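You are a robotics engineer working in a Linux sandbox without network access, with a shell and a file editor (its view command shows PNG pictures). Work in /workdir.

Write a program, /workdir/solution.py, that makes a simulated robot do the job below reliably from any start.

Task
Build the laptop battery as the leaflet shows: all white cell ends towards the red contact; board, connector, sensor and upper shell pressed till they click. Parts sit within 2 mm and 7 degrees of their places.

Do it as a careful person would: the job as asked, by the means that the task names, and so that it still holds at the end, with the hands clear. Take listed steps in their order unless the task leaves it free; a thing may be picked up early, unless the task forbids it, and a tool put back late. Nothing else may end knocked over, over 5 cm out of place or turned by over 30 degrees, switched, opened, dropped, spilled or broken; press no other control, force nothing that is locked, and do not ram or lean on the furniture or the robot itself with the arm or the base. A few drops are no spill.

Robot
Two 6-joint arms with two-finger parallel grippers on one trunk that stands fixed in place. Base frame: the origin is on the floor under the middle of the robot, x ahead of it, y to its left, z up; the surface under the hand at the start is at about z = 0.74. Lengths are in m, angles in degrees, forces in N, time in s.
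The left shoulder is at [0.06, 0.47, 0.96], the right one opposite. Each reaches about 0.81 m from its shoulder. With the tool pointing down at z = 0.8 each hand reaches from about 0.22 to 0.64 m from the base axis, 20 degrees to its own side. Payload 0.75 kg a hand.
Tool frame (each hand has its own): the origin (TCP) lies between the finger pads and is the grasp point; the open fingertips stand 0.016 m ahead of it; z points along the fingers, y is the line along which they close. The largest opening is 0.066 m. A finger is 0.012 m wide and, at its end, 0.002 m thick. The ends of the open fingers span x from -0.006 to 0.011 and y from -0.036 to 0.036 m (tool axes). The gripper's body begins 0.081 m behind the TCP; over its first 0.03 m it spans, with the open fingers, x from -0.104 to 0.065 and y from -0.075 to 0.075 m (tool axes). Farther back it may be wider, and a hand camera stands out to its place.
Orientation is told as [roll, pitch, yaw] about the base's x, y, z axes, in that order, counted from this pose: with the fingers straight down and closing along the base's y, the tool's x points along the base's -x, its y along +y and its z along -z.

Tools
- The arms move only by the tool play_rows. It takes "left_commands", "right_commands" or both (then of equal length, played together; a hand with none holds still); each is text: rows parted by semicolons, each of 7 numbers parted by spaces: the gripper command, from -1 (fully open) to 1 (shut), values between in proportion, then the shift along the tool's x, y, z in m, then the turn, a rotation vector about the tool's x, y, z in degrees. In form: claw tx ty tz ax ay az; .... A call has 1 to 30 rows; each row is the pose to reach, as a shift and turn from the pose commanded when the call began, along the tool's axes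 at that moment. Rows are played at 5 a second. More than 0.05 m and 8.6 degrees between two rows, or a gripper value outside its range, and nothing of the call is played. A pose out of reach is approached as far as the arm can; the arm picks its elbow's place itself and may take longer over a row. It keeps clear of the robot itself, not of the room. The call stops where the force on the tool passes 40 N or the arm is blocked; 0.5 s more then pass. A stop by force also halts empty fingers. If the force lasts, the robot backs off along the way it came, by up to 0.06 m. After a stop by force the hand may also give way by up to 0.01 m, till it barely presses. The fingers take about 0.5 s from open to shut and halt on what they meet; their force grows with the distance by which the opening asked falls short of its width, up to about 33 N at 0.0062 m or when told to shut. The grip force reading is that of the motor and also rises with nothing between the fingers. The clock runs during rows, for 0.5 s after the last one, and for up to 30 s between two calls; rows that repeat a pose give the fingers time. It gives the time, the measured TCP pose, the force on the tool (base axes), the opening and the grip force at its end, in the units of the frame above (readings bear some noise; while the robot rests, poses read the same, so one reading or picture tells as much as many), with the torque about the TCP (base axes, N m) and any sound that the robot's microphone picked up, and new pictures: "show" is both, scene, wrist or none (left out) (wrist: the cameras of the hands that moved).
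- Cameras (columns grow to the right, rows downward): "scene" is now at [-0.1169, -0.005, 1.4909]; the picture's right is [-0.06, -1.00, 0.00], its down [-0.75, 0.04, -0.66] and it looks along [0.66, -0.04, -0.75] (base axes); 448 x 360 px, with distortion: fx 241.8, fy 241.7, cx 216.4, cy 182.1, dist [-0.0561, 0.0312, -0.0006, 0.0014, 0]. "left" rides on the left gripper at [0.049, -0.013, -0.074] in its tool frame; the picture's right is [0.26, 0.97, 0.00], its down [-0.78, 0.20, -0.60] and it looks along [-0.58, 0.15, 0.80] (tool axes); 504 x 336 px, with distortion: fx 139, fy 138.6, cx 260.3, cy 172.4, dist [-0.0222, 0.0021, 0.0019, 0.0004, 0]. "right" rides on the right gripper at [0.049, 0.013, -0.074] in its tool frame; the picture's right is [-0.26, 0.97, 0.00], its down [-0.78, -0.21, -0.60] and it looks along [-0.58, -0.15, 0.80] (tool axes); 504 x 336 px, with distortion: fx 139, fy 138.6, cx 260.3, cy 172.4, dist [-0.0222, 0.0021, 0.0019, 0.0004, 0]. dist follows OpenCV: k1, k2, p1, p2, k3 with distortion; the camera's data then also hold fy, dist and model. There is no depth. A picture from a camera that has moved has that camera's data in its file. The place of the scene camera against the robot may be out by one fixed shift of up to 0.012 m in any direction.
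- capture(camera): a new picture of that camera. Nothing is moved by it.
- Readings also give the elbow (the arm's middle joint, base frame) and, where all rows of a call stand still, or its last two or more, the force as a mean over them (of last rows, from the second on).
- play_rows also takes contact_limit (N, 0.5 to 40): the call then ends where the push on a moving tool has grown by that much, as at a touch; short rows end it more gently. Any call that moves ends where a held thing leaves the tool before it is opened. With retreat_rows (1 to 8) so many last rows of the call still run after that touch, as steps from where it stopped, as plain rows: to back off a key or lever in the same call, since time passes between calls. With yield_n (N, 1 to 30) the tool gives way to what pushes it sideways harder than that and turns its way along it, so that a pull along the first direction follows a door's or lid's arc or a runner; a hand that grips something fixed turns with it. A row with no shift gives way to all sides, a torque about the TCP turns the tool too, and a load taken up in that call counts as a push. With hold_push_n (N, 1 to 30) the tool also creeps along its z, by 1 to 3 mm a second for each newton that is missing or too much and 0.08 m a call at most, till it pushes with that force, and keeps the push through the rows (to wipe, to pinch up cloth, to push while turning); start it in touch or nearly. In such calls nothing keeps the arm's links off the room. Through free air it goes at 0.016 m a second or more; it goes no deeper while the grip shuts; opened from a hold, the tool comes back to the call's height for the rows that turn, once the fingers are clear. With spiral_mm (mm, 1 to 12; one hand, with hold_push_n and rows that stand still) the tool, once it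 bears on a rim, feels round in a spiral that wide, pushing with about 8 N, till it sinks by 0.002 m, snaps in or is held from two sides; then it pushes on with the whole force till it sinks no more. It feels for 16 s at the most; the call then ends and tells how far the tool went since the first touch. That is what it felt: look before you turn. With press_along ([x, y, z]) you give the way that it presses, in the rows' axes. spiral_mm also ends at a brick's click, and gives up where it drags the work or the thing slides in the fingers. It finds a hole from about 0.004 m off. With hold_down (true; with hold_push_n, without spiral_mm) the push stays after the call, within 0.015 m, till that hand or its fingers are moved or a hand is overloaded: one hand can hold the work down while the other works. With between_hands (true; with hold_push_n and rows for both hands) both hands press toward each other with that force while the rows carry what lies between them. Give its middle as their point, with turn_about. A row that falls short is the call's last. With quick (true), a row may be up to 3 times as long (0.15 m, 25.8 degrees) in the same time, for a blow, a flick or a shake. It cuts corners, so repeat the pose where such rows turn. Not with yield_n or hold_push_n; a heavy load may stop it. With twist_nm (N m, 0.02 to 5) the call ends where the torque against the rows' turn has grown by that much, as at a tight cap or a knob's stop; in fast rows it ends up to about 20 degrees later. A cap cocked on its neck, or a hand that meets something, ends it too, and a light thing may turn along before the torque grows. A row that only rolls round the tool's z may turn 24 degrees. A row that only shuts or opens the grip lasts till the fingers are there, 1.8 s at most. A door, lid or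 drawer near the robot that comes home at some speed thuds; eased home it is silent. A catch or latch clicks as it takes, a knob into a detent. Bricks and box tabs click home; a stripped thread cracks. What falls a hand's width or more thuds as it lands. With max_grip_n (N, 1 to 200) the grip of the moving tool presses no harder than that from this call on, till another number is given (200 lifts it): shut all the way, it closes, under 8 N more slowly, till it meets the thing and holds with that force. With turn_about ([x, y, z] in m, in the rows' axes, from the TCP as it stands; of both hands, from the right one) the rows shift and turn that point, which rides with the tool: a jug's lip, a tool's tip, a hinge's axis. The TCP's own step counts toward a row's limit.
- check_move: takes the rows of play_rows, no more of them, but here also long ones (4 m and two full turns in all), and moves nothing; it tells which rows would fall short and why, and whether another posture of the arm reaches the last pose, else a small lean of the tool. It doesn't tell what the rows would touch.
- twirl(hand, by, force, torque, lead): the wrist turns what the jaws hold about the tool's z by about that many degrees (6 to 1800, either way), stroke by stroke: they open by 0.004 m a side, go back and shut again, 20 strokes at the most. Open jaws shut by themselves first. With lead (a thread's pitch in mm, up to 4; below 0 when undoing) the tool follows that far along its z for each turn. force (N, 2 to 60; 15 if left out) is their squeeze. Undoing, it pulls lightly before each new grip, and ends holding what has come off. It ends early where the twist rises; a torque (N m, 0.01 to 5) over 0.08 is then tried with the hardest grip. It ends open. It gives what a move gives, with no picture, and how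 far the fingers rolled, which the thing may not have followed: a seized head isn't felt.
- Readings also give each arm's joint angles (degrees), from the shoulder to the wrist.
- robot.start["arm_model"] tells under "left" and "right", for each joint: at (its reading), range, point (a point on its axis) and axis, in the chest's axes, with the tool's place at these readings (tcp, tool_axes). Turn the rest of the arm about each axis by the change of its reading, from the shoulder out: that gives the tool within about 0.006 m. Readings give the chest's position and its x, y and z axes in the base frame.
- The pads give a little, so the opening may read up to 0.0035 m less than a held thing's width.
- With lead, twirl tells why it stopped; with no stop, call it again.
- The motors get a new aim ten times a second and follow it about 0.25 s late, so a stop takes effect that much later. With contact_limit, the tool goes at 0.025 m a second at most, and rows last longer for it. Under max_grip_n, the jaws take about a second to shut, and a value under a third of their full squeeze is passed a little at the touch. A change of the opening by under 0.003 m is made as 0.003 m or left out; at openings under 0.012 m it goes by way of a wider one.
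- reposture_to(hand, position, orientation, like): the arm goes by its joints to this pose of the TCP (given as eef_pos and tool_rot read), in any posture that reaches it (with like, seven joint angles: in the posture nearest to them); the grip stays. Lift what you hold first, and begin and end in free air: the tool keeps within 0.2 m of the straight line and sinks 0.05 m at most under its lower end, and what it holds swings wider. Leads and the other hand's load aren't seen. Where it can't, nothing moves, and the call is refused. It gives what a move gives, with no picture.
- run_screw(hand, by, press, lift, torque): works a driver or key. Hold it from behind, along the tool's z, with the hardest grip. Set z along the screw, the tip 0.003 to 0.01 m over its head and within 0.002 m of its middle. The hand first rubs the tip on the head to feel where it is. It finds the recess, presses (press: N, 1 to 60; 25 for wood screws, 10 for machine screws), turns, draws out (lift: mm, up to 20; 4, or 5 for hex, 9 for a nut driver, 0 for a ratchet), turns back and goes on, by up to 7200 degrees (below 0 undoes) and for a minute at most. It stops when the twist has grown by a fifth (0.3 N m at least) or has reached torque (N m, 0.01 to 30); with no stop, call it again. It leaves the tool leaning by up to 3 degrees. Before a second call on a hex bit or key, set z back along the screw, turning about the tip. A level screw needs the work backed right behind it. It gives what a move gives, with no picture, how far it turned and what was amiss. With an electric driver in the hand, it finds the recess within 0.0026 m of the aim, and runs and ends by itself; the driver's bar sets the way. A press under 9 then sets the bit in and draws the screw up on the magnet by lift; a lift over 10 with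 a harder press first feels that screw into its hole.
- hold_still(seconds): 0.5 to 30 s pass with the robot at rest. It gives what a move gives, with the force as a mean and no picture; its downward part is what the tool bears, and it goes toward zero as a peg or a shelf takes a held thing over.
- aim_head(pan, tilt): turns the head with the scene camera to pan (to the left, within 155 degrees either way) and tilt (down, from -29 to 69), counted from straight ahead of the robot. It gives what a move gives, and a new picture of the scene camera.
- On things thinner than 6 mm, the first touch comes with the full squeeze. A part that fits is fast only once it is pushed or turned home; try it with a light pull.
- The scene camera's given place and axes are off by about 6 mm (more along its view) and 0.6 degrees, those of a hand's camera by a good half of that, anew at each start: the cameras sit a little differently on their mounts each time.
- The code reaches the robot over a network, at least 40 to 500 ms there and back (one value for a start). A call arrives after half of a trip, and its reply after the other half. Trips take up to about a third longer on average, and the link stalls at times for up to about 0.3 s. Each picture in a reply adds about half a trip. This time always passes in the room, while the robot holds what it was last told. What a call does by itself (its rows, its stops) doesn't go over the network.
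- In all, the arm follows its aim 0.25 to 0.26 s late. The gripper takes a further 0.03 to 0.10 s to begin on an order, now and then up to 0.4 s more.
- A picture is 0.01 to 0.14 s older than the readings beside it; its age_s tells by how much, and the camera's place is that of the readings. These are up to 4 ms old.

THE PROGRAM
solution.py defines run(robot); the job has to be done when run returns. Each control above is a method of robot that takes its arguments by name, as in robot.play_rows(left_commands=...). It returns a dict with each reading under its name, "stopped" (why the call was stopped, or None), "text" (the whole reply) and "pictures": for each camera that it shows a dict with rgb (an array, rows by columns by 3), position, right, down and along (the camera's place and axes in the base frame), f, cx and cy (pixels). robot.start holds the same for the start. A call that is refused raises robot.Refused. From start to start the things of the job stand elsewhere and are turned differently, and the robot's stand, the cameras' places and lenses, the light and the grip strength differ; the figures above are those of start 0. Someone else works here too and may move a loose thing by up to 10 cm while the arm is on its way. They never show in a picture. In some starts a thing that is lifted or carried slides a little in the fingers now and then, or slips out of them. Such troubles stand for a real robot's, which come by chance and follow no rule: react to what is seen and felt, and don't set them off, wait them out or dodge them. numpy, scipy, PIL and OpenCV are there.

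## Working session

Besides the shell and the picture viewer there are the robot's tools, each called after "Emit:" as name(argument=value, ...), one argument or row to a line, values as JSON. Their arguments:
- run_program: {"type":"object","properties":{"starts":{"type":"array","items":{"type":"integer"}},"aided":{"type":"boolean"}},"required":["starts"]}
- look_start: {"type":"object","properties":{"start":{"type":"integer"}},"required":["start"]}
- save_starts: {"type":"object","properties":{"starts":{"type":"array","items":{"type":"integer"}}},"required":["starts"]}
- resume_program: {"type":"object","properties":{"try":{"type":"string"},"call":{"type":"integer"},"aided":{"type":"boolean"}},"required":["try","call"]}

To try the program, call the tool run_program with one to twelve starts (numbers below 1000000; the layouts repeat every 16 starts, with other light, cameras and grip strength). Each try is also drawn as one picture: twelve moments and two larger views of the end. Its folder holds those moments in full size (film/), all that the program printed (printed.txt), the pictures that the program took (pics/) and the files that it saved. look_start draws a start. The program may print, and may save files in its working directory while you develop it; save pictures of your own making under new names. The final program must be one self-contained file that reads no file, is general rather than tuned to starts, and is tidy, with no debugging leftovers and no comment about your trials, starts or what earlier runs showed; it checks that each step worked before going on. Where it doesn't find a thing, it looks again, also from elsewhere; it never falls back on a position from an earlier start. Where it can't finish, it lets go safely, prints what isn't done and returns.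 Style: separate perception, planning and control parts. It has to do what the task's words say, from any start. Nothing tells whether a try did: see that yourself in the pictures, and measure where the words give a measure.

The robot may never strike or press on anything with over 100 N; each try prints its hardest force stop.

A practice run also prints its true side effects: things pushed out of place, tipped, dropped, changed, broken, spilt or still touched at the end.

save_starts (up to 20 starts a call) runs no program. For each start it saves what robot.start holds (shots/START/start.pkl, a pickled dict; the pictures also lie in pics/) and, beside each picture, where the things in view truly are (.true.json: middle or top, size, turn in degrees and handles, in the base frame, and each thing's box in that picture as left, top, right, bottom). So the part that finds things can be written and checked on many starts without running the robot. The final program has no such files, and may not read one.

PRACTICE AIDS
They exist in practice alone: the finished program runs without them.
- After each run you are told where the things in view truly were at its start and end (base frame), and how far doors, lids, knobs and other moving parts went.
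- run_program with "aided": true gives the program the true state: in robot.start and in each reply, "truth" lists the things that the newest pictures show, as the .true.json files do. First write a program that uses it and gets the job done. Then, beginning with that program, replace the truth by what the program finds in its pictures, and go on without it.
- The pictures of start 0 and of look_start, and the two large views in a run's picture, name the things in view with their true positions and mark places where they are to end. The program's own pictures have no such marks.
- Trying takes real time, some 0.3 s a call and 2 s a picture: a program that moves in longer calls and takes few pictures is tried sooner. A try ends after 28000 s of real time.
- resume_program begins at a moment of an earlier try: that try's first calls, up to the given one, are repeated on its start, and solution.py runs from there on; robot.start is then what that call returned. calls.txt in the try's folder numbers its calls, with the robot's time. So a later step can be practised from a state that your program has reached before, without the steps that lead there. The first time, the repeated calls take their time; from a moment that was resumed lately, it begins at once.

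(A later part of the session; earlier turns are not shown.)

```bash
cd /workdir; cat src/f_plan.py
```

```text
# ======================================================================================
# Planning: grasps, room for the hand, and ways through the air
# ======================================================================================

FINGER_POINTS = np.array([(x, y, z) for z in (16, 13, 10, 6, 1, -6, -16, -32, -55)
                          for x in np.linspace(max(-2.1 - 0.37 * (16 - z), -25.6), 7.8 + 0.22 * (16 - z), 3)
                          for y in (0.1 + 0.102 * (16 - z), 1.5 + 0.44 * (16 - max(z, -38)))])
BODY = Shape().box((-104, 68), (-75, 75), (-125, -79), BLACK).box((-45, 45), (-45, 45), (-240, -111), BLACK)
BODY_POINTS = np.array([(x, y, -79) for x in np.linspace(-104, 68, 8) for y in np.linspace(-75, 75, 7)]
                       + [(x, y, -125) for x in (-104, -18, 68) for y in (-75, 0, 75)]
                       + [(x, y, z) for x in (-45, 45) for y in (-45, 45) for z in (-170, -240)])


def finger_cloud(openings):
    """The points of both fingers, for each opening."""
    one = FINGER_POINTS + np.multiply.outer(np.asarray(openings, float) / 2, Y)[..., None, :]
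    return np.concatenate([one, one * [1, -1, 1]], -2)


def hand_cloud(opening):
    return np.r_[finger_cloud(opening), BODY_POINTS]


def clearance(points, solids):
    """The least distance of each set of points from (shape, pose) solids, up to 30 mm."""
    flat = points.reshape(-1, 3)
    least = np.full(len(flat), 30.0)
    for shape, T in solids:
        corners = apply(T, np.concatenate(shape.corners))
        near = np.flatnonzero(flat[:, 2] < corners[:, 2].max() + 30)
        near = near[((flat[near] > corners.min(0) - 30) & (flat[near] < corners.max(0) + 30)).all(1)]
        if len(near):
            least[near] = np.minimum(least[near], shape.clearance(apply(inv(T), flat[near])))
    return least.reshape(points.shape[:-1]).min(-1)


def pointing(tip, yaw=0.0, lean=0.0, towards=0.0):
    """The tool pose with the fingertips at a place, pointing down and, by lean, towards a heading."""
    return shift(tip) @ turn(Z, towards) @ turn(Y, -lean) @ turn(Z, yaw - towards) @ DOWN @ inv(TIP)


def drawn_back(tool, way):
    return tool @ shift(0, 0, -way)


def spread_for(width):
    """The opening with which fingers come to a part of that width."""
    return np.minimum(width + 12, OPEN)


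def loosened(kind, width):
    """The opening with which fingers leave a part."""
    return np.minimum(width + (4 if kind is CELL else 9), OPEN)


def hands_apart(tool, width, tools, widths):
    """How much room a hand leaves each of some others on one part, while either is open."""
    room = np.full(len(tools), np.inf)
    for opening, openings in (width, spread_for(widths)), (spread_for(width), widths):
        theirs, mine = inv(tool) @ tools, inv(tools) @ tool
        bodies = np.minimum(BODY.clearance(apply(theirs, BODY_POINTS)), BODY.clearance(apply(mine, BODY_POINTS)))
        room = np.minimum(room, bodies.min(1) / 3 - 3)
        for points, gap in ((apply(theirs, finger_cloud(openings)), opening),
                            (apply(mine, finger_cloud(opening)), openings[:, None])):
            room = np.minimum(room, BODY.clearance(points).min(1) - 6)
            points[..., 1] = np.abs(points[..., 1]) - gap / 2
            room = np.minimum(room, FINGERS[1].clearance(points).min(1))
    return room


class Grasp(collections.namedtuple("Grasp", "arm tool width in_air", defaults=[False])):
    """An arm's hold on a part: the tool's pose in the part's frame, the width in the fingers,
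    and whether the part is taken from the other hand or from the table."""


class Grasps:
    """All ways to hold a kind of part, with a cost for being off the middle or aslant."""

    def __init__(self, kind):
        half, found = kind.half, []
        for close, entry, side in itertools.product(range(3), range(3), (-1, 1)):
            if close == entry or half[close] > 29 or (kind in (CELL, LID) and (close, entry, side) != (0, 2, 1)):
                continue
            along = 3 - close - entry
            last = half[along] - 5
            offsets = np.linspace(-last, last, 2 * int(last / 12) + 3)
            across, normal = np.eye(3)[close], side * np.eye(3)[entry]
            for lean, offset, flip in itertools.product(range(-40, 41, 10), offsets, (-1, 1)):
                corner = 5 * abs(np.sin(np.radians(lean)))
                depth = min({CELL: 12.0, LID: 9.0}.get(kind, 7.0), 2 * half[entry] - corner)
                ahead = apply(turn(across, lean), -normal)
                tip = normal * (half[entry] - depth) + offset * np.eye(3)[along]
                axes = np.c_[np.cross(flip * across, ahead), flip * across, ahead]
                cost = (lean / (35 if half[entry] > 4 else 25)) ** 2 + 2 * (offset / (half[along] + 15)) ** 2
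                found.append((pose(axes, tip) @ inv(TIP), 2 * half[close], cost))
        self.tools, self.widths, self.costs = map(np.array, zip(*found))
        self.spun = kind.alike[:, None] @ self.tools

    def passing(self, tool, width):
        """For each grasp: the cost of taking the part over with it from a hand that holds it so,
        and the tool pose for that."""
        spun = self.spun[::1 + len(self.spun) // 20]
        apart = np.degrees(np.arccos((spun[..., :3, 2] @ tool[:3, 2]).clip(-1, 1)))
        able = (apart > 65) & (apart < 135) & (np.linalg.norm((spun @ TIP - tool @ TIP)[..., :3, 3], axis=-1) > 5)
        room = np.zeros(able.shape)
        room[able] = hands_apart(tool, width, spun[able], np.broadcast_to(self.widths, able.shape)[able])
        cost = np.where(room > 1, 2 / room.clip(1, 6) + ((apart - 95) / 50) ** 2, np.inf)
        return cost.min(0), spun[cost.argmin(0), np.arange(len(self.tools))]

    def cost_like(self, tool):
        return self.costs[np.linalg.norm((self.spun - tool)[..., :3, :] / (1, 1, 1, 30), axis=(2, 3)).min(0).argmin()]

    @functools.lru_cache(maxsize=None)
    def passing_from(self, index):
        return self.passing(self.tools[index], self.widths[index])


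GRASPS = {kind: Grasps(kind) for kind in KINDS}


class Entry:
    """The way of a part into its seat with one end, the toe, ahead of the other, the heel."""

    State = collections.namedtuple("State", "toe heel back across")

    def __init__(self, kind, seat, end):
        self.kind, self.seat, self.end = kind, seat, end
        self.toe, self.heel = (shift(0, side * kind.half[1], -kind.half[2]) for side in (end, -end))
        self.rise = 2 * kind.half[1] * np.sin(np.radians(kind.tilt))
        self.ahead, self.aside = end * seat[:3, 1], seat[:3, 0]
        self.last = 8.0 if kind is CELL else 0.0

    def pose(self, height, tilt=0.0, back=0.0, across=0.0, yaw=0.0):
        """The part with its toe that far over, behind and beside its place, and a share of the tilt."""
        tilted = about(self.toe, [0, 0, 0, -self.end * tilt * self.kind.tilt, 0, 0])
        return self.seat @ shift(across, -self.end * back, height) @ tilted @ turn(Z, yaw)

    def state(self, T):
        toe, heel = ((inv(self.seat @ point) @ T @ point)[:3, 3] for point in (self.toe, self.heel))
        return self.State(toe[2], heel[2], -self.end * toe[1], toe[0])


class Planner:
    """Plans within what the bench knows."""

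    HAND_OVER, STOPOVER, FEW = 2.0, 2.0, 14

    def __init__(self, bench, arms):
        self.bench, self.arms = bench, arms

    def other(self, arm):
        return self.arms[1] if arm is self.arms[0] else self.arms[0]

    def stand_cost(self, arm, tools, openings, but=None):
        """What it costs to have the tool at a stack of poses; infinite where it cannot be."""
        cost, able = np.full(tools.shape[:-2], np.inf), tools[..., 2, 2] < -0.66
        margin = np.zeros(able.shape)
        margin[able] = np.minimum(arm.calibration.margin(tools[able]),
                                  arm.calibration.margin(drawn_back(tools[able], 35)) + 1)
        able &= margin > 2.5
        if able.any():
            solids, chosen = self.bench.solids(but), tools[able]
            tips, body = apply(chosen, finger_cloud(np.broadcast_to(openings, able.shape)[able])), apply(chosen, BODY_POINTS)
            beside = clearance(tips, solids)
            over = np.minimum(clearance(body, solids), body[..., 2].min(1) - TABLE_Z)
            depth = self.bench.clutter.depth(body) if self.bench.clutter else 0
            cost[able] = np.where((tips[..., 2].min(1) > TABLE_Z - 3) & (beside > 0.2) & (over > 6),
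                                  2 / (1 + np.abs(beside)) ** 2 + 8 / over.clip(1) + 4 / margin[able]
                                  + 3 * (1 + chosen[:, 2, 2]) + 0.1 * depth, np.inf)
        return cost

    def pick_costs(self, arm, part, but=None):
        """For each symmetry and grasp; a grasp like one that has failed costs more."""
        grasps = GRASPS[part.kind]
        tools = part.lying @ grasps.spun
        cost = self.stand_cost(arm, tools, spread_for(grasps.widths), but or part) + grasps.costs
        for failed in part.failed:
            cost += 2 * np.exp(-np.linalg.norm((tools - failed)[..., :3, :] / (0.6, 0.6, 0.6, 20), axis=(2, 3)))
        return cost

    def place_costs(self, arm, part, place, tools, widths):
        """For each end that may lead, each symmetry and each of the tool poses."""
        kind, costs = part.kind, []
        tools = np.where((widths < 2 * kind.half[0] + 1)[:, None, None], kind.alike[:, None] @ tools, np.eye(4))
        entries = [Entry(kind, self.bench.seat(place), end) for end in (1, -1)]
        home = self.stand_cost(arm, entries[0].pose(entries[0].last) @ tools, loosened(kind, widths), part)
        for entry in entries:
            costs.append(np.full(home.shape, np.inf))
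            able = np.isfinite(home)
            leading = entry.pose(max(kind.mouth - entry.rise, 0), 1, 1.5) @ tools[able]
            costs[-1][able] = 0.6 * home[able] + 0.4 * self.stand_cost(
                arm, leading, np.broadcast_to(widths, able.shape)[able], part)
        return np.array(costs)

    def entry(self, part, place):
        """The cost, the symmetry and the way for putting a part in as it is held; or None."""
        costs = self.place_costs(part.holder, part, place, inv(part.in_hand)[None], np.array([part.width]))[..., 0]
        end, spin = np.unravel_index(costs.argmin(), costs.shape)
        if np.isfinite(costs.min()):
            return costs.min(), inv(part.kind.alike[spin]), Entry(part.kind, self.bench.seat(place), (1, -1)[end])

    def holds(self, part, place):
        """The least cost of bringing a part to its place, and the series of grasps for that: it may
        change hands twice in the air, or be set down once. If it is held, that grasp is the first."""
        grasps, plans, starts = GRASPS[part.kind], [(np.inf, None)], []
        ends = {arm: self.place_costs(arm, part, place, grasps.tools, grasps.widths).min((0, 1)) + 2 * grasps.costs
                for arm in self.arms}
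        if part.holder:
            held, direct = Grasp(part.holder, inv(part.in_hand), part.width), self.entry(part, place)
            starts.append((0.0, held, UPRIGHT, lambda: grasps.passing(held.tool, held.width)))
            plans += [(direct[0] + 2 * grasps.cost_like(held.tool), [held])] if direct else []
        for arm in () if part.holder else self.arms:
            costs = self.pick_costs(arm, part)
            spins, costs = part.kind.alike[costs.argmin(0)], costs.min(0)
            for k in {*self.cheapest(costs), *self.cheapest(costs + ends[arm])[:1]}:
                grasp = Grasp(arm, spins[k] @ grasps.tools[k], grasps.widths[k])
                starts.append((costs[k], grasp, spins[k], functools.partial(grasps.passing_from, k)))
                plans.append((costs[k] + ends[arm][k], [grasp]))
        best = min(plans, key=lambda plan: plan[0])
        starts.sort(key=lambda start: start[0])
        for start in starts:
            best = self.by_hand_over(part, ends, best, *start)
        for (start, grasp, *_), arm in itertools.product(starts[:4], self.arms):
            for k in self.cheapest(ends[arm])[:2]:
                cost, second = start + self.STOPOVER + ends[arm][k], Grasp(arm, grasps.tools[k], grasps.widths[k])
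                if cost + 1 < best[0]:
                    best = min(best, (cost + self.stopover(part, grasp, second)[0], [grasp, second]), key=lambda plan: plan[0])
        return best

    def by_hand_over(self, part, ends, best, start, grasp, spin, passing):
        """The best plan so far, or a better one in which the other hand takes over from that grasp."""
        grasps, giver, taker, start = GRASPS[part.kind], grasp.arm, self.other(grasp.arm), start + self.HAND_OVER
        if start + min(ends[taker].min(), self.HAND_OVER + ends[giver].min()) >= best[0]:
            return best
        onward, tools = passing()
        options = [(start + (onward + ends[taker])[k], k, None) for k in self.cheapest(onward + ends[taker])[:3]]
        for last in self.cheapest(ends[giver]) if part.kind not in (CELL, LID) else ():
            rest = start + self.HAND_OVER + ends[giver][last]
            if rest < best[0]:
                via = onward + grasps.costs + grasps.passing_from(last)[0]
                options += [(rest + via[k], k, last) for k in self.cheapest(via)[:2]]
        for cost, k, last in sorted(options, key=lambda option: option[0]):
            series = [grasp, Grasp(taker, spin @ tools[k], grasps.widths[k], True)]
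            series += [] if last is None else [Grasp(giver, spin @ grasps.tools[last], grasps.widths[last], True)]
            if cost < best[0] and all(self.meeting(*pair) is not None for pair in zip(series, series[1:])):
                return cost, series
        return best

    def cheapest(self, costs):
        order = np.argsort(costs)[:self.FEW]
        return order[np.isfinite(costs[order])].tolist()

    def trial_poses(self):
        chance, poses = np.random.default_rng(0), np.tile(np.eye(4), (20000, 1, 1))
        poses[:, :3, :3] = Rotation.random(len(poses), chance).as_matrix()
        poses[:, :3, 3] = chance.uniform((330, -50, 830), (420, 50, 980), (len(poses), 3))
        return poses

    def meeting(self, giving, taking):
        """A pose in the air for a part, at which both hands can hold it; or None."""
        poses = self.trial_poses
        for grasp in giving, taking:
            ahead = poses[:, :3, :3] @ grasp.tool[:3, 2]
            poses = poses[(ahead[:, 2] < -0.2) & (ahead[:, 1] * grasp.arm.sign < -0.3)]
        cost = 0.008 * poses[:, 2, 3]
        for grasp in giving, taking:
            tools, calibration = poses @ grasp.tool, grasp.arm.calibration
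            margin = np.minimum(calibration.margin(tools), calibration.margin(drawn_back(tools, 60)))
            able = (margin > 6) & (apply(tools, BODY_POINTS[[0, 6, 49, 55, 56, 58, 62, 64]])[..., 2].min(1) > TABLE_Z + 50)
            cost += np.where(able, 10 / margin.clip(1) + (1 + tools[:, 2, 2]) ** 2 + np.abs(tools[:, 0, 2] - 0.2), np.inf)
        return poses[cost.argmin()] if np.isfinite(cost).any() else None

    def room_for(self, part, poses):
        """How much bare table there is round a part at each of some poses."""
        points = apply(poses, part.kind.cloud)
        return np.minimum(self.bench.clutter.at(self.bench.clutter.room, points).min(1),
                          clearance(points, self.bench.solids(part)))

    def stopover(self, part, giving, taking=None):
        """The cost and the pose of a place on the table where a hand can set a part down: upright,
        if it is to be taken again with a given grasp, else on whichever side is the lowest."""
        kind, chance = part.kind, np.random.default_rng(0)
        sides = kind.alike if taking or kind is CELL else [UPRIGHT, FACE_UP, FACE_DOWN, *(turn(X, a) for a in (90, 180, 270))]
        side = min(sides, key=lambda side: (side @ giving.tool)[2, 2])
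        poses = np.tile(np.eye(4), (8000, 1, 1))
        poses[:, :3, :3] = Chain.spin(2, chance.uniform(-180, 180, len(poses)))
        poses[:, :2, 3] = chance.uniform((270, -300), (640, 300), (len(poses), 2))
        poses[:, 2, 3] = TABLE_Z + (kind.half[2] if kind is CELL else np.abs(side[2, :3]) @ kind.half)
        holds = [giving._replace(tool=side @ giving.tool)] + [taking] * bool(taking)
        for arm, tool, *_ in holds:
            poses = poses[arm.calibration.margin(poses @ tool) > 4]
        room = self.room_for(part, poses @ side) if len(poses) else np.zeros(0)
        poses, room = poses[room > 8][:300], room[room > 8][:300]
        cost = 8 / room + sum(self.stand_cost(arm, poses @ tool, spread_for(width), part) for arm, tool, width, _ in holds)
        return (cost.min(), poses[cost.argmin()] @ side) if len(poses) else (np.inf, None)

    def touch(self, points, but=None, yaws=range(0, 360, 45), arms=None):
        """The cost, the arm and the tool pose for pressing shut fingers on the first of some points
        and on to the others."""
        tools = np.array([pointing(points[0], yaw, lean, towards) for yaw in yaws
                          for lean, towards in [(0, 0), *itertools.product((8, 16, 24, 32, 40), range(-90, 91, 30))]])
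        costs = np.array([np.mean([self.stand_cost(arm, shift(point - points[0] + 3 * Z) @ tools, 0.0, but)
                                   for point in points], 0) for arm in arms or self.arms])
        arm, k = np.unravel_index(costs.argmin(), costs.shape)
        return costs.min(), (arms or self.arms)[arm], tools[k]

    def pull(self, part):
        """The arm, the tool pose and the way for drawing a part nearer by its top; or None."""
        start, options = part.lying, []
        for angle, length in itertools.product(range(90, 271, 15), (35, 55, 80)):
            way = length * turn(Z, angle)[:3, 0]
            room = self.room_for(part, np.array([shift(k * way) @ start for k in (0.5, 1)])).min()
            moved = Part(part.kind, shift(way) @ start)
            cost = min(self.pick_costs(arm, moved, part).min() for arm in self.arms)
            options.append((min(cost, 14 - length / 40) + 0.5 * max(12 - room, 0) + length / 100, way))
        way = min(options, key=lambda option: option[0])[1]
        top = np.abs(start[2, :3]) @ part.kind.half * Z
        options = []
        for share in np.linspace(-0.8, 0.8, 5):
            point = apply(start, share * part.kind.half * Y) + top
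            cost, arm, tool = self.touch([point, point + way], part)
            options.append((cost + 3 * abs(share) - share * start[:3, 1] @ unit(way), arm, tool, way))
        cost, *plan = min(options, key=lambda option: option[0])
        return plan if np.isfinite(cost) else None

    def sights(self, arm, seed):
        """Five poses from which a hand sees much of the lower shell, in postures as unlike as may be."""
        chance, shell = np.random.default_rng(seed), self.bench.shell
        tools = np.array([pointing(shell[:3, 3] + (x, arm.sign * y, z), *angles) for x, y, z, *angles in
                          chance.uniform((-90, 0, 55, -180, 0, -180), (30, 170, 90, 180, 30, 180), (2000, 6))])
        tools = tools[np.isfinite(self.stand_cost(arm, tools, OPEN))]
        seen = apply(inv(tools) @ shell, [(x, y, 10) for x in (-25, 25) for y in np.linspace(-110, 110, 12)])
        seen = ((abs(seen[..., 0] - 57) < 53) & (abs(seen[..., 1]) < 130)).sum(1)
        tools = tools[seen >= np.percentile(seen, 70)]
        q = arm.calibration.posture(tools) * [2, 2, 1, 2, 2, 0.6]
        chosen = [abs(q[:, 3:] - [0, 140, 0]).sum(1).argmin()]
        for _ in range(4):
            chosen.append(np.linalg.norm(q[:, None] - q[chosen], axis=2).min(1).argmax())
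        return tools[sorted(chosen, key=lambda k: q[k, 5])]

    def closer_sights(self, arm, spot):
        """Up to three poses, low and well apart, from which a hand sees the table round a spot."""
        chance, spot, chosen = np.random.default_rng(len(self.bench.decoys)), np.r_[spot[:2], TABLE_Z], []
        tools = np.array([pointing(spot + offset, *angles) for offset, angles in zip(
            chance.uniform((-110, -110, 70), (70, 110, 120), (1000, 3)), chance.uniform((-180, 0, -180), (180, 30, 180), (1000, 3)))])
        aim = apply(inv(tools), spot[None])[:, 0]
        cost = (self.stand_cost(arm, tools, OPEN) + np.hypot(aim[:, 0] - 55, aim[:, 1]) / 20
                + self.bench.clutter.depth(apply(tools, hand_cloud(OPEN))) + abs(arm.calibration.posture(tools)[:, 5]) / 90)
        while len(chosen) < 3 and cost.min() < 9:
            chosen.append(tools[cost.argmin()])
            cost[np.linalg.norm(tools[:, :2, 3] - chosen[-1][:2, 3], axis=1) < 70] = np.inf
        return chosen

    def route(self, arm, goal):
        """Joint postures from where the arm is to a pose, on the lowest way that clears everything."""
        ends = arm.q, arm.calibration.posture(goal)
        held = [part for part in self.bench.parts if part.holder is arm]
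        cloud = np.concatenate([hand_cloud(arm.opening)] + [apply(part.in_hand, part.kind.cloud) for part in held])
        other, best = self.other(arm), None
        for height in (0, 70, 110, 160, 220) if self.bench.clutter else (100,):
            vias = [ends[0], *(self.raised(arm, q, height) for q in ends), ends[1]]
            path = np.concatenate([self.joint_steps(arm, a, b) for a, b in zip(vias, vias[1:]) if a is not b])
            if not self.bench.clutter:
                return path
            points = apply(arm.calibration.tool(np.r_[[ends[0]], path]), cloud)
            room = np.min([clearance(points, self.bench.solids() + other.solids()), points[..., 2].min(1) - TABLE_Z,
                           30 - self.bench.clutter.depth(points)], 0)
            tips = points[:, 0]
            way = [np.linalg.norm(tips - tips[k], axis=1) for k in (0, -1)]
            wanted = np.min([np.full(len(room), 28), room[0] - 3 + 0.2 * way[0], room[-1] - 3 + 0.2 * way[1]], 0)
            lack = (wanted - room).max()
            if lack <= 0:
                return path
            if best is None or lack < best[0] - 1:
                best = lack, path
        return best[1]

    @staticmethod
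    def raised(arm, q, height):
        """The posture with the fingertips at least that high over the table."""
        tool = arm.calibration.tool(q)
        lift = TABLE_Z + height - (tool @ TIP)[2, 3]
        if lift <= 0:
            return q
        inward = unit((arm.chain.shoulder - tool[:3, 3]) * (1, 1, 0))
        tools = np.array([shift(lift * Z + way * inward) @ tool for way in range(0, 100, 5)])
        return arm.calibration.posture(tools[arm.calibration.margin(tools).clip(max=4).argmax()]).clip(Chain.LOW, Chain.HIGH)

    @staticmethod
    def joint_steps(arm, a, b):
        sweep = arm.chain.forward(a + np.linspace(0, 1, 13)[:, None] * (b - a))
        length, angle = np.sum([distance(A, B) for A, B in zip(sweep, sweep[1:])], 0)
        count = int(max(length / 36, angle / 7.5)) + 1
        return a + np.linspace(0, 1, count + 1)[1:, None] * (b - a)
```

```bash
cd /workdir; cat src/h_handle.py src/i_fit.py
```

```text
# ======================================================================================
# Control: looking round, and handling parts
# ======================================================================================

class Rig:
    """Both arms and the bench, with the moves through free air and the looks at the table."""

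    def __init__(self, robot):
        self.robot, self.bench = robot, Bench()
        self.arms = [Arm(robot, "left"), Arm(robot, "right")]
        self.planner = Planner(self.bench, self.arms)

    def travel(self, arm, goal, **how):
        return arm.run(self.planner.route(arm, goal), **how)

    @staticmethod
    def parked(arm):
        return pointing([300, 380 * arm.sign, 1000], -30 * arm.sign)

    def park(self, arm):
        if distance(arm.tool, self.parked(arm))[0] > 40:
            self.travel(arm, self.parked(arm))

    def make_way(self, arm):
        self.park(self.planner.other(arm))

    def scene(self):
        return View(self.robot.capture(camera="scene")["pictures"]["scene"])

    def get_ready(self):
        """Find the lower shell, learn how the hands and their cameras truly sit, and find the parts."""
        bench = self.bench
        for arm in self.arms:
            self.park(arm)
        scene = self.scene()
        score, bench.shell = find_shell(scene)
        for pan in 0, 25, -25:
            if score < 0.6:
                scene = View(self.robot.aim_head(pan=pan, tilt=52)["pictures"]["scene"])
                score, bench.shell = find_shell(scene)
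        if score < 0.6:
            raise Trouble("the lower shell is not to be seen")
        scene.rgb *= table_gain(scene, bench.shell)
        views = []
        for arm in self.arms:
            wide = self.look_over(arm)
            arm.gain = np.median([table_gain(view, bench.shell) for view in wide], 0)
            for view in wide:
                view.rgb *= arm.gain
            views += wide + self.calibrate(arm)
            self.park(arm)
        bench.take_stock([view.arm.place(view) for view in views] + [scene], KINDS, False)

    def look_over(self, arm):
        spots = (320, 400), (480, 400), (470, 170), (320, 90)
        return [self.travel(arm, pointing([x, y * arm.sign, 950]), show=True) for x, y in spots]

    def calibrate(self, arm):
        views = []
        for seed in range(3):
            fresh = []
            for goal, opening in zip(self.planner.sights(arm, seed), (OPEN, OPEN, 36, OPEN, 36)):
                arm.opening = opening
                fresh.append(self.travel(arm, goal, show=True))
            calibrate_camera(arm, fresh[:4])
            views += fresh
            missed = [view for k, view in enumerate(fresh) if not self.bench.register(view, k < 3)]
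            if sum(not self.bench.register(view) for view in missed) <= 1:
                note("calibrated", arm.side, arm.calibration.x[:15])  #dev
                return views
        raise Trouble("the %s hand's camera does not make out the lower shell" % arm.side)

    def search(self, kind, everywhere):
        """Look closely where a part was last seen and, if need be, over the whole table."""
        bench, views, spots = self.bench, [], self.bench.last_seen.get(kind, [])[:1]
        for arm in self.arms:
            goals = [goal for spot in spots for goal in self.planner.closer_sights(arm, spot)]
            if goals or everywhere or not spots:
                self.make_way(arm)
                arm.opening = OPEN
                views += [self.travel(arm, goal, show=True) for goal in goals]
                views += self.look_over(arm) if everywhere or not spots else []
                self.park(arm)
        scene = self.scene()
        scene.rgb *= table_gain(scene, bench.shell)
        bench.take_stock(views + [scene], [kind], True)


class Handler:
    """Picks parts up, passes them on and sets them down. A step ends early, with nothing amiss,
    where a closer look shows that it has to be planned anew."""

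    ROUGH, NEAR = np.array([6, 6, 4, 5, 5, 7.0]), np.array([2, 2, 2, 1.5, 1.5, 2])
    SLIPPED, STEADY = np.array([1.5, 0.3, 1.0, 2, 3, 1.2]), np.array([0.5, 0.2, 0.4, 1, 1.2, 0.6])

    def __init__(self, rig):
        self.rig, self.bench, self.planner = rig, rig.bench, rig.planner

    def watch(self, part, view, spread=SLIPPED):
        """See that a part is still in the hand, and how."""
        if part.holder.gap < 0.45 * part.width:
            raise Trouble("the %s has slipped out" % part.kind.name)
        self.bench.locate_held(part, view, spread)

    def sight(self, part, views, spread):
        if not self.bench.locate(part, views, spread):
            self.bench.lose(part)
            raise Trouble("the %s is not where it was seen" % part.kind.name)

    def close_on(self, part, grasp):
        """The last of the way to a part, and the grip."""
        arm, goal = grasp.arm, part.lying @ grasp.tool
        arm.settle(drawn_back(goal, 11), 1.0)
        arm.move(goal, 5, free=False)
        arm.settle(goal, 1.2, tries=2)
        note("at the grasp", arm.side, arm.miss(goal))  #dev
        if np.linalg.norm(arm.miss(goal)) > 4:
            raise Trouble("the fingers do not get to the %s" % part.kind.name)
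        arm.grip(0, 5)
        note("gap %.1f of %.1f" % (arm.gap, grasp.width))  #dev
        if not max(0.45 * grasp.width, grasp.width - 4) < arm.gap < grasp.width + 2:
            raise Trouble("the fingers have not got the %s" % part.kind.name)
        part.grasped(arm, grasp.width)

    def pick(self, part, grasp):
        arm, planned = grasp.arm, part.lying
        if len(part.failed) > 5:
            self.bench.lose(part)
            raise Trouble("the %s cannot be picked up" % part.kind.name)
        part.failed.append(planned @ grasp.tool)
        self.rig.make_way(arm)
        arm.opening = max(spread_for(grasp.width), 30)
        views = [self.rig.travel(arm, drawn_back(planned @ grasp.tool, 45), show=True)]
        self.sight(part, views, self.ROUGH)
        tips = apply(part.lying @ grasp.tool, finger_cloud(arm.opening))
        for other in self.bench.parts:
            if other is not part and clearance(tips, [(other.kind.solid, other.lying)]) < 8:
                self.bench.locate(other, views, self.ROUGH / 2)
        goal = part.lying @ grasp.tool
        if distance(planned, part.lying)[1] > 25 or np.isinf(
                self.planner.stand_cost(arm, goal[None], spread_for(grasp.width), part)[0]):
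            return
        arm.opening, planned = spread_for(grasp.width), part.lying
        views.append(arm.move(drawn_back(goal, 15), 15, show=True))
        self.sight(part, views, self.NEAR)
        if distance(planned, part.lying)[1] > 25:
            return
        self.close_on(part, grasp)
        part.failed.clear()
        self.watch(part, arm.move(shift(0, 0, 24) @ arm.tool, 8, show=True))

    def hand_over(self, part, giving, taking):
        giver, taker, planned = giving.arm, taking.arm, part.in_hand
        self.rig.park(taker)
        self.watch(part, self.rig.travel(giver, self.planner.meeting(giving, taking) @ giving.tool, show=True))
        if np.greater(distance(planned, part.in_hand), (3, 8)).any():
            return
        part.lying, taker.opening = part.pose, max(spread_for(taking.width), 30)
        self.rig.travel(taker, drawn_back(part.lying @ taking.tool, 70))
        views = []
        for way, spread in (38, [4, 4, 4, 2, 2, 2]), (13, [2, 2, 2, 1.5, 1.5, 1.5]):
            views.append(taker.move(drawn_back(part.lying @ taking.tool, way), 15, show=True))
            self.bench.locate_offered(part, views, spread)
            if distance(planned, part.in_hand)[1] > 45:
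                return taker.move(drawn_back(taker.tool, 60))
            taker.opening = spread_for(taking.width)
        self.close_on(part, taking)
        giver.grip(spread_for(giving.width))
        giver.move(drawn_back(giver.tool, 55), 12)
        self.rig.park(giver)
        self.watch(part, taker.grip(0, 0, show=True))

    def let_go(self, part):
        """Open the fingers, draw them off and see where the part stays."""
        arm = part.holder
        arm.relax()
        part.released()
        arm.grip(loosened(part.kind, part.width))
        arm.move(drawn_back(arm.tool, 12), 4, free=False)
        arm.opening = max(arm.opening, 30)
        return arm.move(drawn_back(arm.tool, 16), 8, show=True)

    def set_down(self, part, taking=None):
        arm = part.holder
        spot = self.planner.stopover(part, Grasp(arm, inv(part.in_hand), part.width), taking)[1]
        if spot is None:
            raise Trouble("there is no room for the %s" % part.kind.name)
        self.rig.make_way(arm)
        self.watch(part, self.rig.travel(arm, shift(0, 0, 22) @ spot @ inv(part.in_hand), show=True))
        spot = min((spot @ twin for twin in part.kind.twins), key=lambda T: distance(T, part.pose)[1])
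        arm.move(shift(0, 0, 4) @ spot @ inv(part.in_hand), 8)
        arm.move(shift(0, 0, -1.5) @ spot @ inv(part.in_hand), 2, free=False)
        self.sight(part, [self.let_go(part)], self.NEAR)

    def touch(self, arm, tool):
        """Bring shut fingertips down on something, and give the pose in which they bear on it."""
        arm.settle(shift(0, 0, 7) @ tool, 1.0)
        for depth in 1.5, 4, 7:
            arm.move(shift(0, 0, -depth) @ tool, 3, free=False)
            if arm.miss(shift(0, 0, -depth) @ tool)[2] < -1.2:
                break
        return arm.tool

    def lift_off(self, arm):
        arm.relax()
        arm.move(shift(0, 0, 14) @ arm.tool, 5, free=False)
        arm.opening = 36
        return arm.move(drawn_back(arm.tool, 20), 10, show=True)

    def pull_nearer(self, part):
        plan = self.planner.pull(part)
        if not plan:
            self.bench.lose(part)
            raise Trouble("the %s is out of reach" % part.kind.name)
        arm, tool, way = plan
        self.rig.make_way(arm)
        on_part, planned, arm.opening = inv(part.lying) @ tool, part.lying, 36
        self.sight(part, [self.rig.travel(arm, drawn_back(tool, 35), show=True)], self.ROUGH)
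        if distance(planned, part.lying)[1] > 25:
            return
        arm.opening = 0
        start = self.touch(arm, part.lying @ on_part)
        arm.bear(start, -3 * Z)
        arm.bear(shift(way) @ start, -3 * Z + 1.5 * unit(way), 12)
        part.lying = shift(-arm.miss(start) * (1, 1, 0)) @ part.lying
        self.sight(part, [self.lift_off(arm)], 1.5 * self.ROUGH)
# ======================================================================================
# Control: putting parts into the lower shell
# ======================================================================================

class Fitter(Handler):
    """The joints are too soft and sticky to hit a slot exactly. So one corner of a part goes in
    first, with room to spare, and is then pushed against the slot's end, which guides the rest."""

    SPARE = 2.5

    def check(self, part, view, spread=Handler.STEADY):
        self.bench.register(view)
        self.watch(part, view, spread)

    def put_in(self, part, place):
        arm, kind = part.holder, part.kind
        self.rig.make_way(arm)
        _, spin, entry = self.planner.entry(part, place)
        part.reframe(spin)
        planned = part.in_hand
        if kind is LID:
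            return self.put_on(part, place)

        def tool(*where, **how):
            return entry.pose(*where, **how) @ inv(part.in_hand)

        self.check(part, self.rig.travel(arm, tool(kind.mouth + 20, 1, self.SPARE), show=True), self.SLIPPED)
        if np.greater(distance(planned, part.in_hand), (3, 8)).any():
            return
        for across in 0, 0, 0.6, -0.6, 0, 1.2, -1.2, 0, 0.6, -0.6:
            if self.lead_toe(part, entry, tool, across) and self.lower_heel(part, entry, tool):
                if kind is CELL or self.work_down(part, entry, tool):
                    break
        else:
            raise Trouble("the %s does not find its slot" % kind.name)
        if kind.clicks:
            part.clicked = self.press(arm, -self.bench.shell[:3, 0])
        view = self.let_go(part)
        part.lying = self.bench.seat(place) @ shift(0, 0, 1)
        self.review(part, place, view)

    def lead_toe(self, part, entry, tool, across):
        """Dip the toe, and tell whether it has gone into the slot."""
        arm, top, deep = part.holder, max(part.kind.mouth, RIM - FLOOR), part.kind.mouth - entry.rise
        self.check(part, arm.move(tool(top + 5, 1, self.SPARE, across), 4, show=True))
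        tolerance = 1.2 - 0.6 * np.abs(entry.aside)
        arm.settle(tool(top + 3, 1, self.SPARE, across), tolerance, part.in_hand @ entry.toe)
        note("hover", entry.state(part.pose))  #dev
        arm.move(tool(deep - 0.7, 1, self.SPARE, across), 2.5, free=False)
        note("dip", entry.state(part.pose), "wanted %.1f" % deep)  #dev
        return entry.state(part.pose).toe < deep + 2.2

    def lower_heel(self, part, entry, tool):
        """Push the toe against the slot's end and let the heel down; tell whether it has gone in."""
        arm, deep = part.holder, part.kind.mouth - entry.rise
        for force in 0.8, 1.6, 2.6:
            arm.bear(tool(deep + 0.2, 1), force * entry.ahead, 3)
            note("slide", entry.state(part.pose))  #dev
            if entry.state(part.pose).back < -4:
                return False
            if entry.state(part.pose).back > 1.2 and force < 2.5:
                continue
            arm.bear(tool(deep - 1, 0.6), force * entry.ahead)
            note("heel", entry.state(part.pose))  #dev
            if entry.state(part.pose).heel < part.kind.mouth - 1.2:
                arm.bear(tool(entry.last), 0.4 * entry.ahead, 3)
                note("level", entry.state(part.pose))  #dev
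                return True
        return False

    def work_down(self, part, entry, tool):
        """Rock a part under a light push till it is down, and tell whether it is."""
        arm, height = part.holder, np.inf
        for amount in 0, 1, 1.8, 2.5:
            for along, across in ((1, 1), (-1, -1), (1, -1), (-1, 1)) if amount else ():
                push = amount * (0.5 * along * entry.ahead + 0.3 * across * entry.aside)
                arm.bear(tool(0, yaw=along * across * amount * 15 / part.kind.half[1]), push - 2.5 * Z, rest=0)
            self.check(part, arm.bear(tool(0), -2.5 * Z, show=True))
            state = entry.state(part.pose)
            note("down", state)  #dev
            before, height = height, max(state.toe, state.heel)
            if height < (2.2 if part.kind.clicks else 1.2) or before - 0.4 < height < 3.2:
                break
        return height < 3.2

    def press(self, arm, inward, most=26):
        """Press down harder and harder till something clicks. A slight slant keeps the shell from tipping."""
        start, clicks = arm.tool, arm.clicks
        for force in range(6, most + 1, 2):
            arm.bear(start, force * (0.08 * inward - Z), 1)
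            note("press", force, "reads %.0f" % arm.force, -arm.miss(start))  #dev
            if arm.clicks > clicks or arm.force > 33 or np.linalg.norm(arm.miss(start)) > 7:
                break
        return arm.clicks > clicks

    def review(self, part, place, view):
        """See whether a part that has been let go sits in its place. A click is proof of that."""
        self.bench.register(view)
        seen = self.bench.locate(part, [view], [0.7, 0.7, 2.5, 3, 3, 1] if part.kind is CELL else [0.5, 0.5, 1.2, 1, 1, 1])
        offset = self.bench.offset(part, place)
        note("review", part.kind.name, offset.ravel(), part.clicked, seen)  #dev
        if part.clicked or not part.kind.clicks and np.abs(offset).max() < 3:
            part.place, part.lying = place, self.bench.seat(place)

    def is_started(self, part, place):
        """Whether a loose part is in its slot, but not home."""
        offset = self.bench.offset(part, place)
        return np.abs(offset[:, :2]).max() < 2.5 and offset[:, 2].max() < part.kind.mouth - 1.5

    def press_home(self, part, place):
        """Press with the fingertips on a part that is in its slot."""
        bench, kind = self.bench, part.kind
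        heights = bench.offset(part, place)[:, 2]
        along = 0.5 * kind.half[1] * np.clip(heights[1] - heights[0], -1, 1)
        across = heading(part.lying[:3, 1]) - 90

        def point():
            return apply(part.lying, along * Y) + kind.half[2] * Z

        cost, arm, tool = self.planner.touch([point()], part, (across, across + 180))
        if np.isinf(cost):
            raise Trouble("the %s cannot be pressed" % kind.name)
        self.rig.make_way(arm)
        tool, arm.opening = shift(-point()) @ tool, 36
        view = self.rig.travel(arm, drawn_back(shift(point()) @ tool, 25), show=True)
        bench.register(view)
        bench.locate(part, [view], self.NEAR / 2)
        arm.opening = 0
        self.touch(arm, shift(point()) @ tool)
        part.clicked |= self.press(arm, -bench.shell[:3, 0], 26 if kind.clicks else 8) and kind.clicks
        part.lying = shift((bench.seat(place)[2, 3] - part.lying[2, 3]) / 2 * Z) @ part.lying
        self.review(part, place, self.lift_off(arm))

    def put_on(self, lid, place):
        """Hook a front corner of the upper shell over the lip, draw it up to the lip, and fold it down."""
        arm, seat, planned = lid.holder, self.bench.seat(place), lid.in_hand
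        end = 1 if (inv(lid.in_hand) @ TIP)[1, 3] > 0 else -1
        corners = LID.half * [(-1, end, -1), (-1, -end, -1), (1, end, -1), (1, -end, -1)]
        inward = seat[:3, 0] - end * seat[:3, 1]

        def tool(height, out=(0, 0), tilt=0.0, roll=0.0):
            tipped = about(shift(corners[0]), [0, 0, 0, -end * tilt, -roll, 0])
            return seat @ shift(-out[0], end * out[1], height) @ tipped @ inv(lid.in_hand)

        def state():
            return apply(inv(seat) @ lid.pose, corners) - corners

        self.check(lid, self.rig.travel(arm, tool(26, (65, 0)), show=True), self.SLIPPED)
        if np.greater(distance(planned, lid.in_hand), (5, 8)).any():
            return
        arm.move(tool(22), 15)
        arm.settle(tool(20, (0, 0), 0.7, 4), 1.0)
        arm.move(tool(6, (0.5, 0.5), 0.7, 4), 4)
        for out in (1, 1), (1, 1), (2, 2), (0.3, 2), (2, 0.3):
            arm.move(tool(4.5, out, 0.7, 4), 3, free=False)
            arm.settle(tool(4, out, 0.7, 4), 0.8)
            note("lid hover", state().ravel())  #dev
            arm.bear(tool(-1, out, 0.7, 4), -1.0 * Z, 3)
            note("lid corner", state().ravel())  #dev
            arm.bear(tool(0, (0, 0), 0.7, 4), 1.5 * inward - 1.5 * Z, 3)
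            note("lid drawn", state().ravel())  #dev
            arm.bear(tool(0, (0, 0), 0, 4), 1.5 * inward - 2 * Z, 2)
            note("lid edge", state().ravel())  #dev
            arm.bear(tool(0), 1.0 * inward - 3 * Z, 4)
            note("lid folded", state().ravel())  #dev
            self.check(lid, arm.bear(tool(0), -4 * Z, show=True))
            note("lid seen", state().ravel())  #dev
            lid.clicked = self.press(arm, 0 * X)
            note("lid pressed", state().ravel())  #dev
            if lid.clicked:
                break
            arm.relax()
        self.review(lid, place, self.let_go(lid))
```

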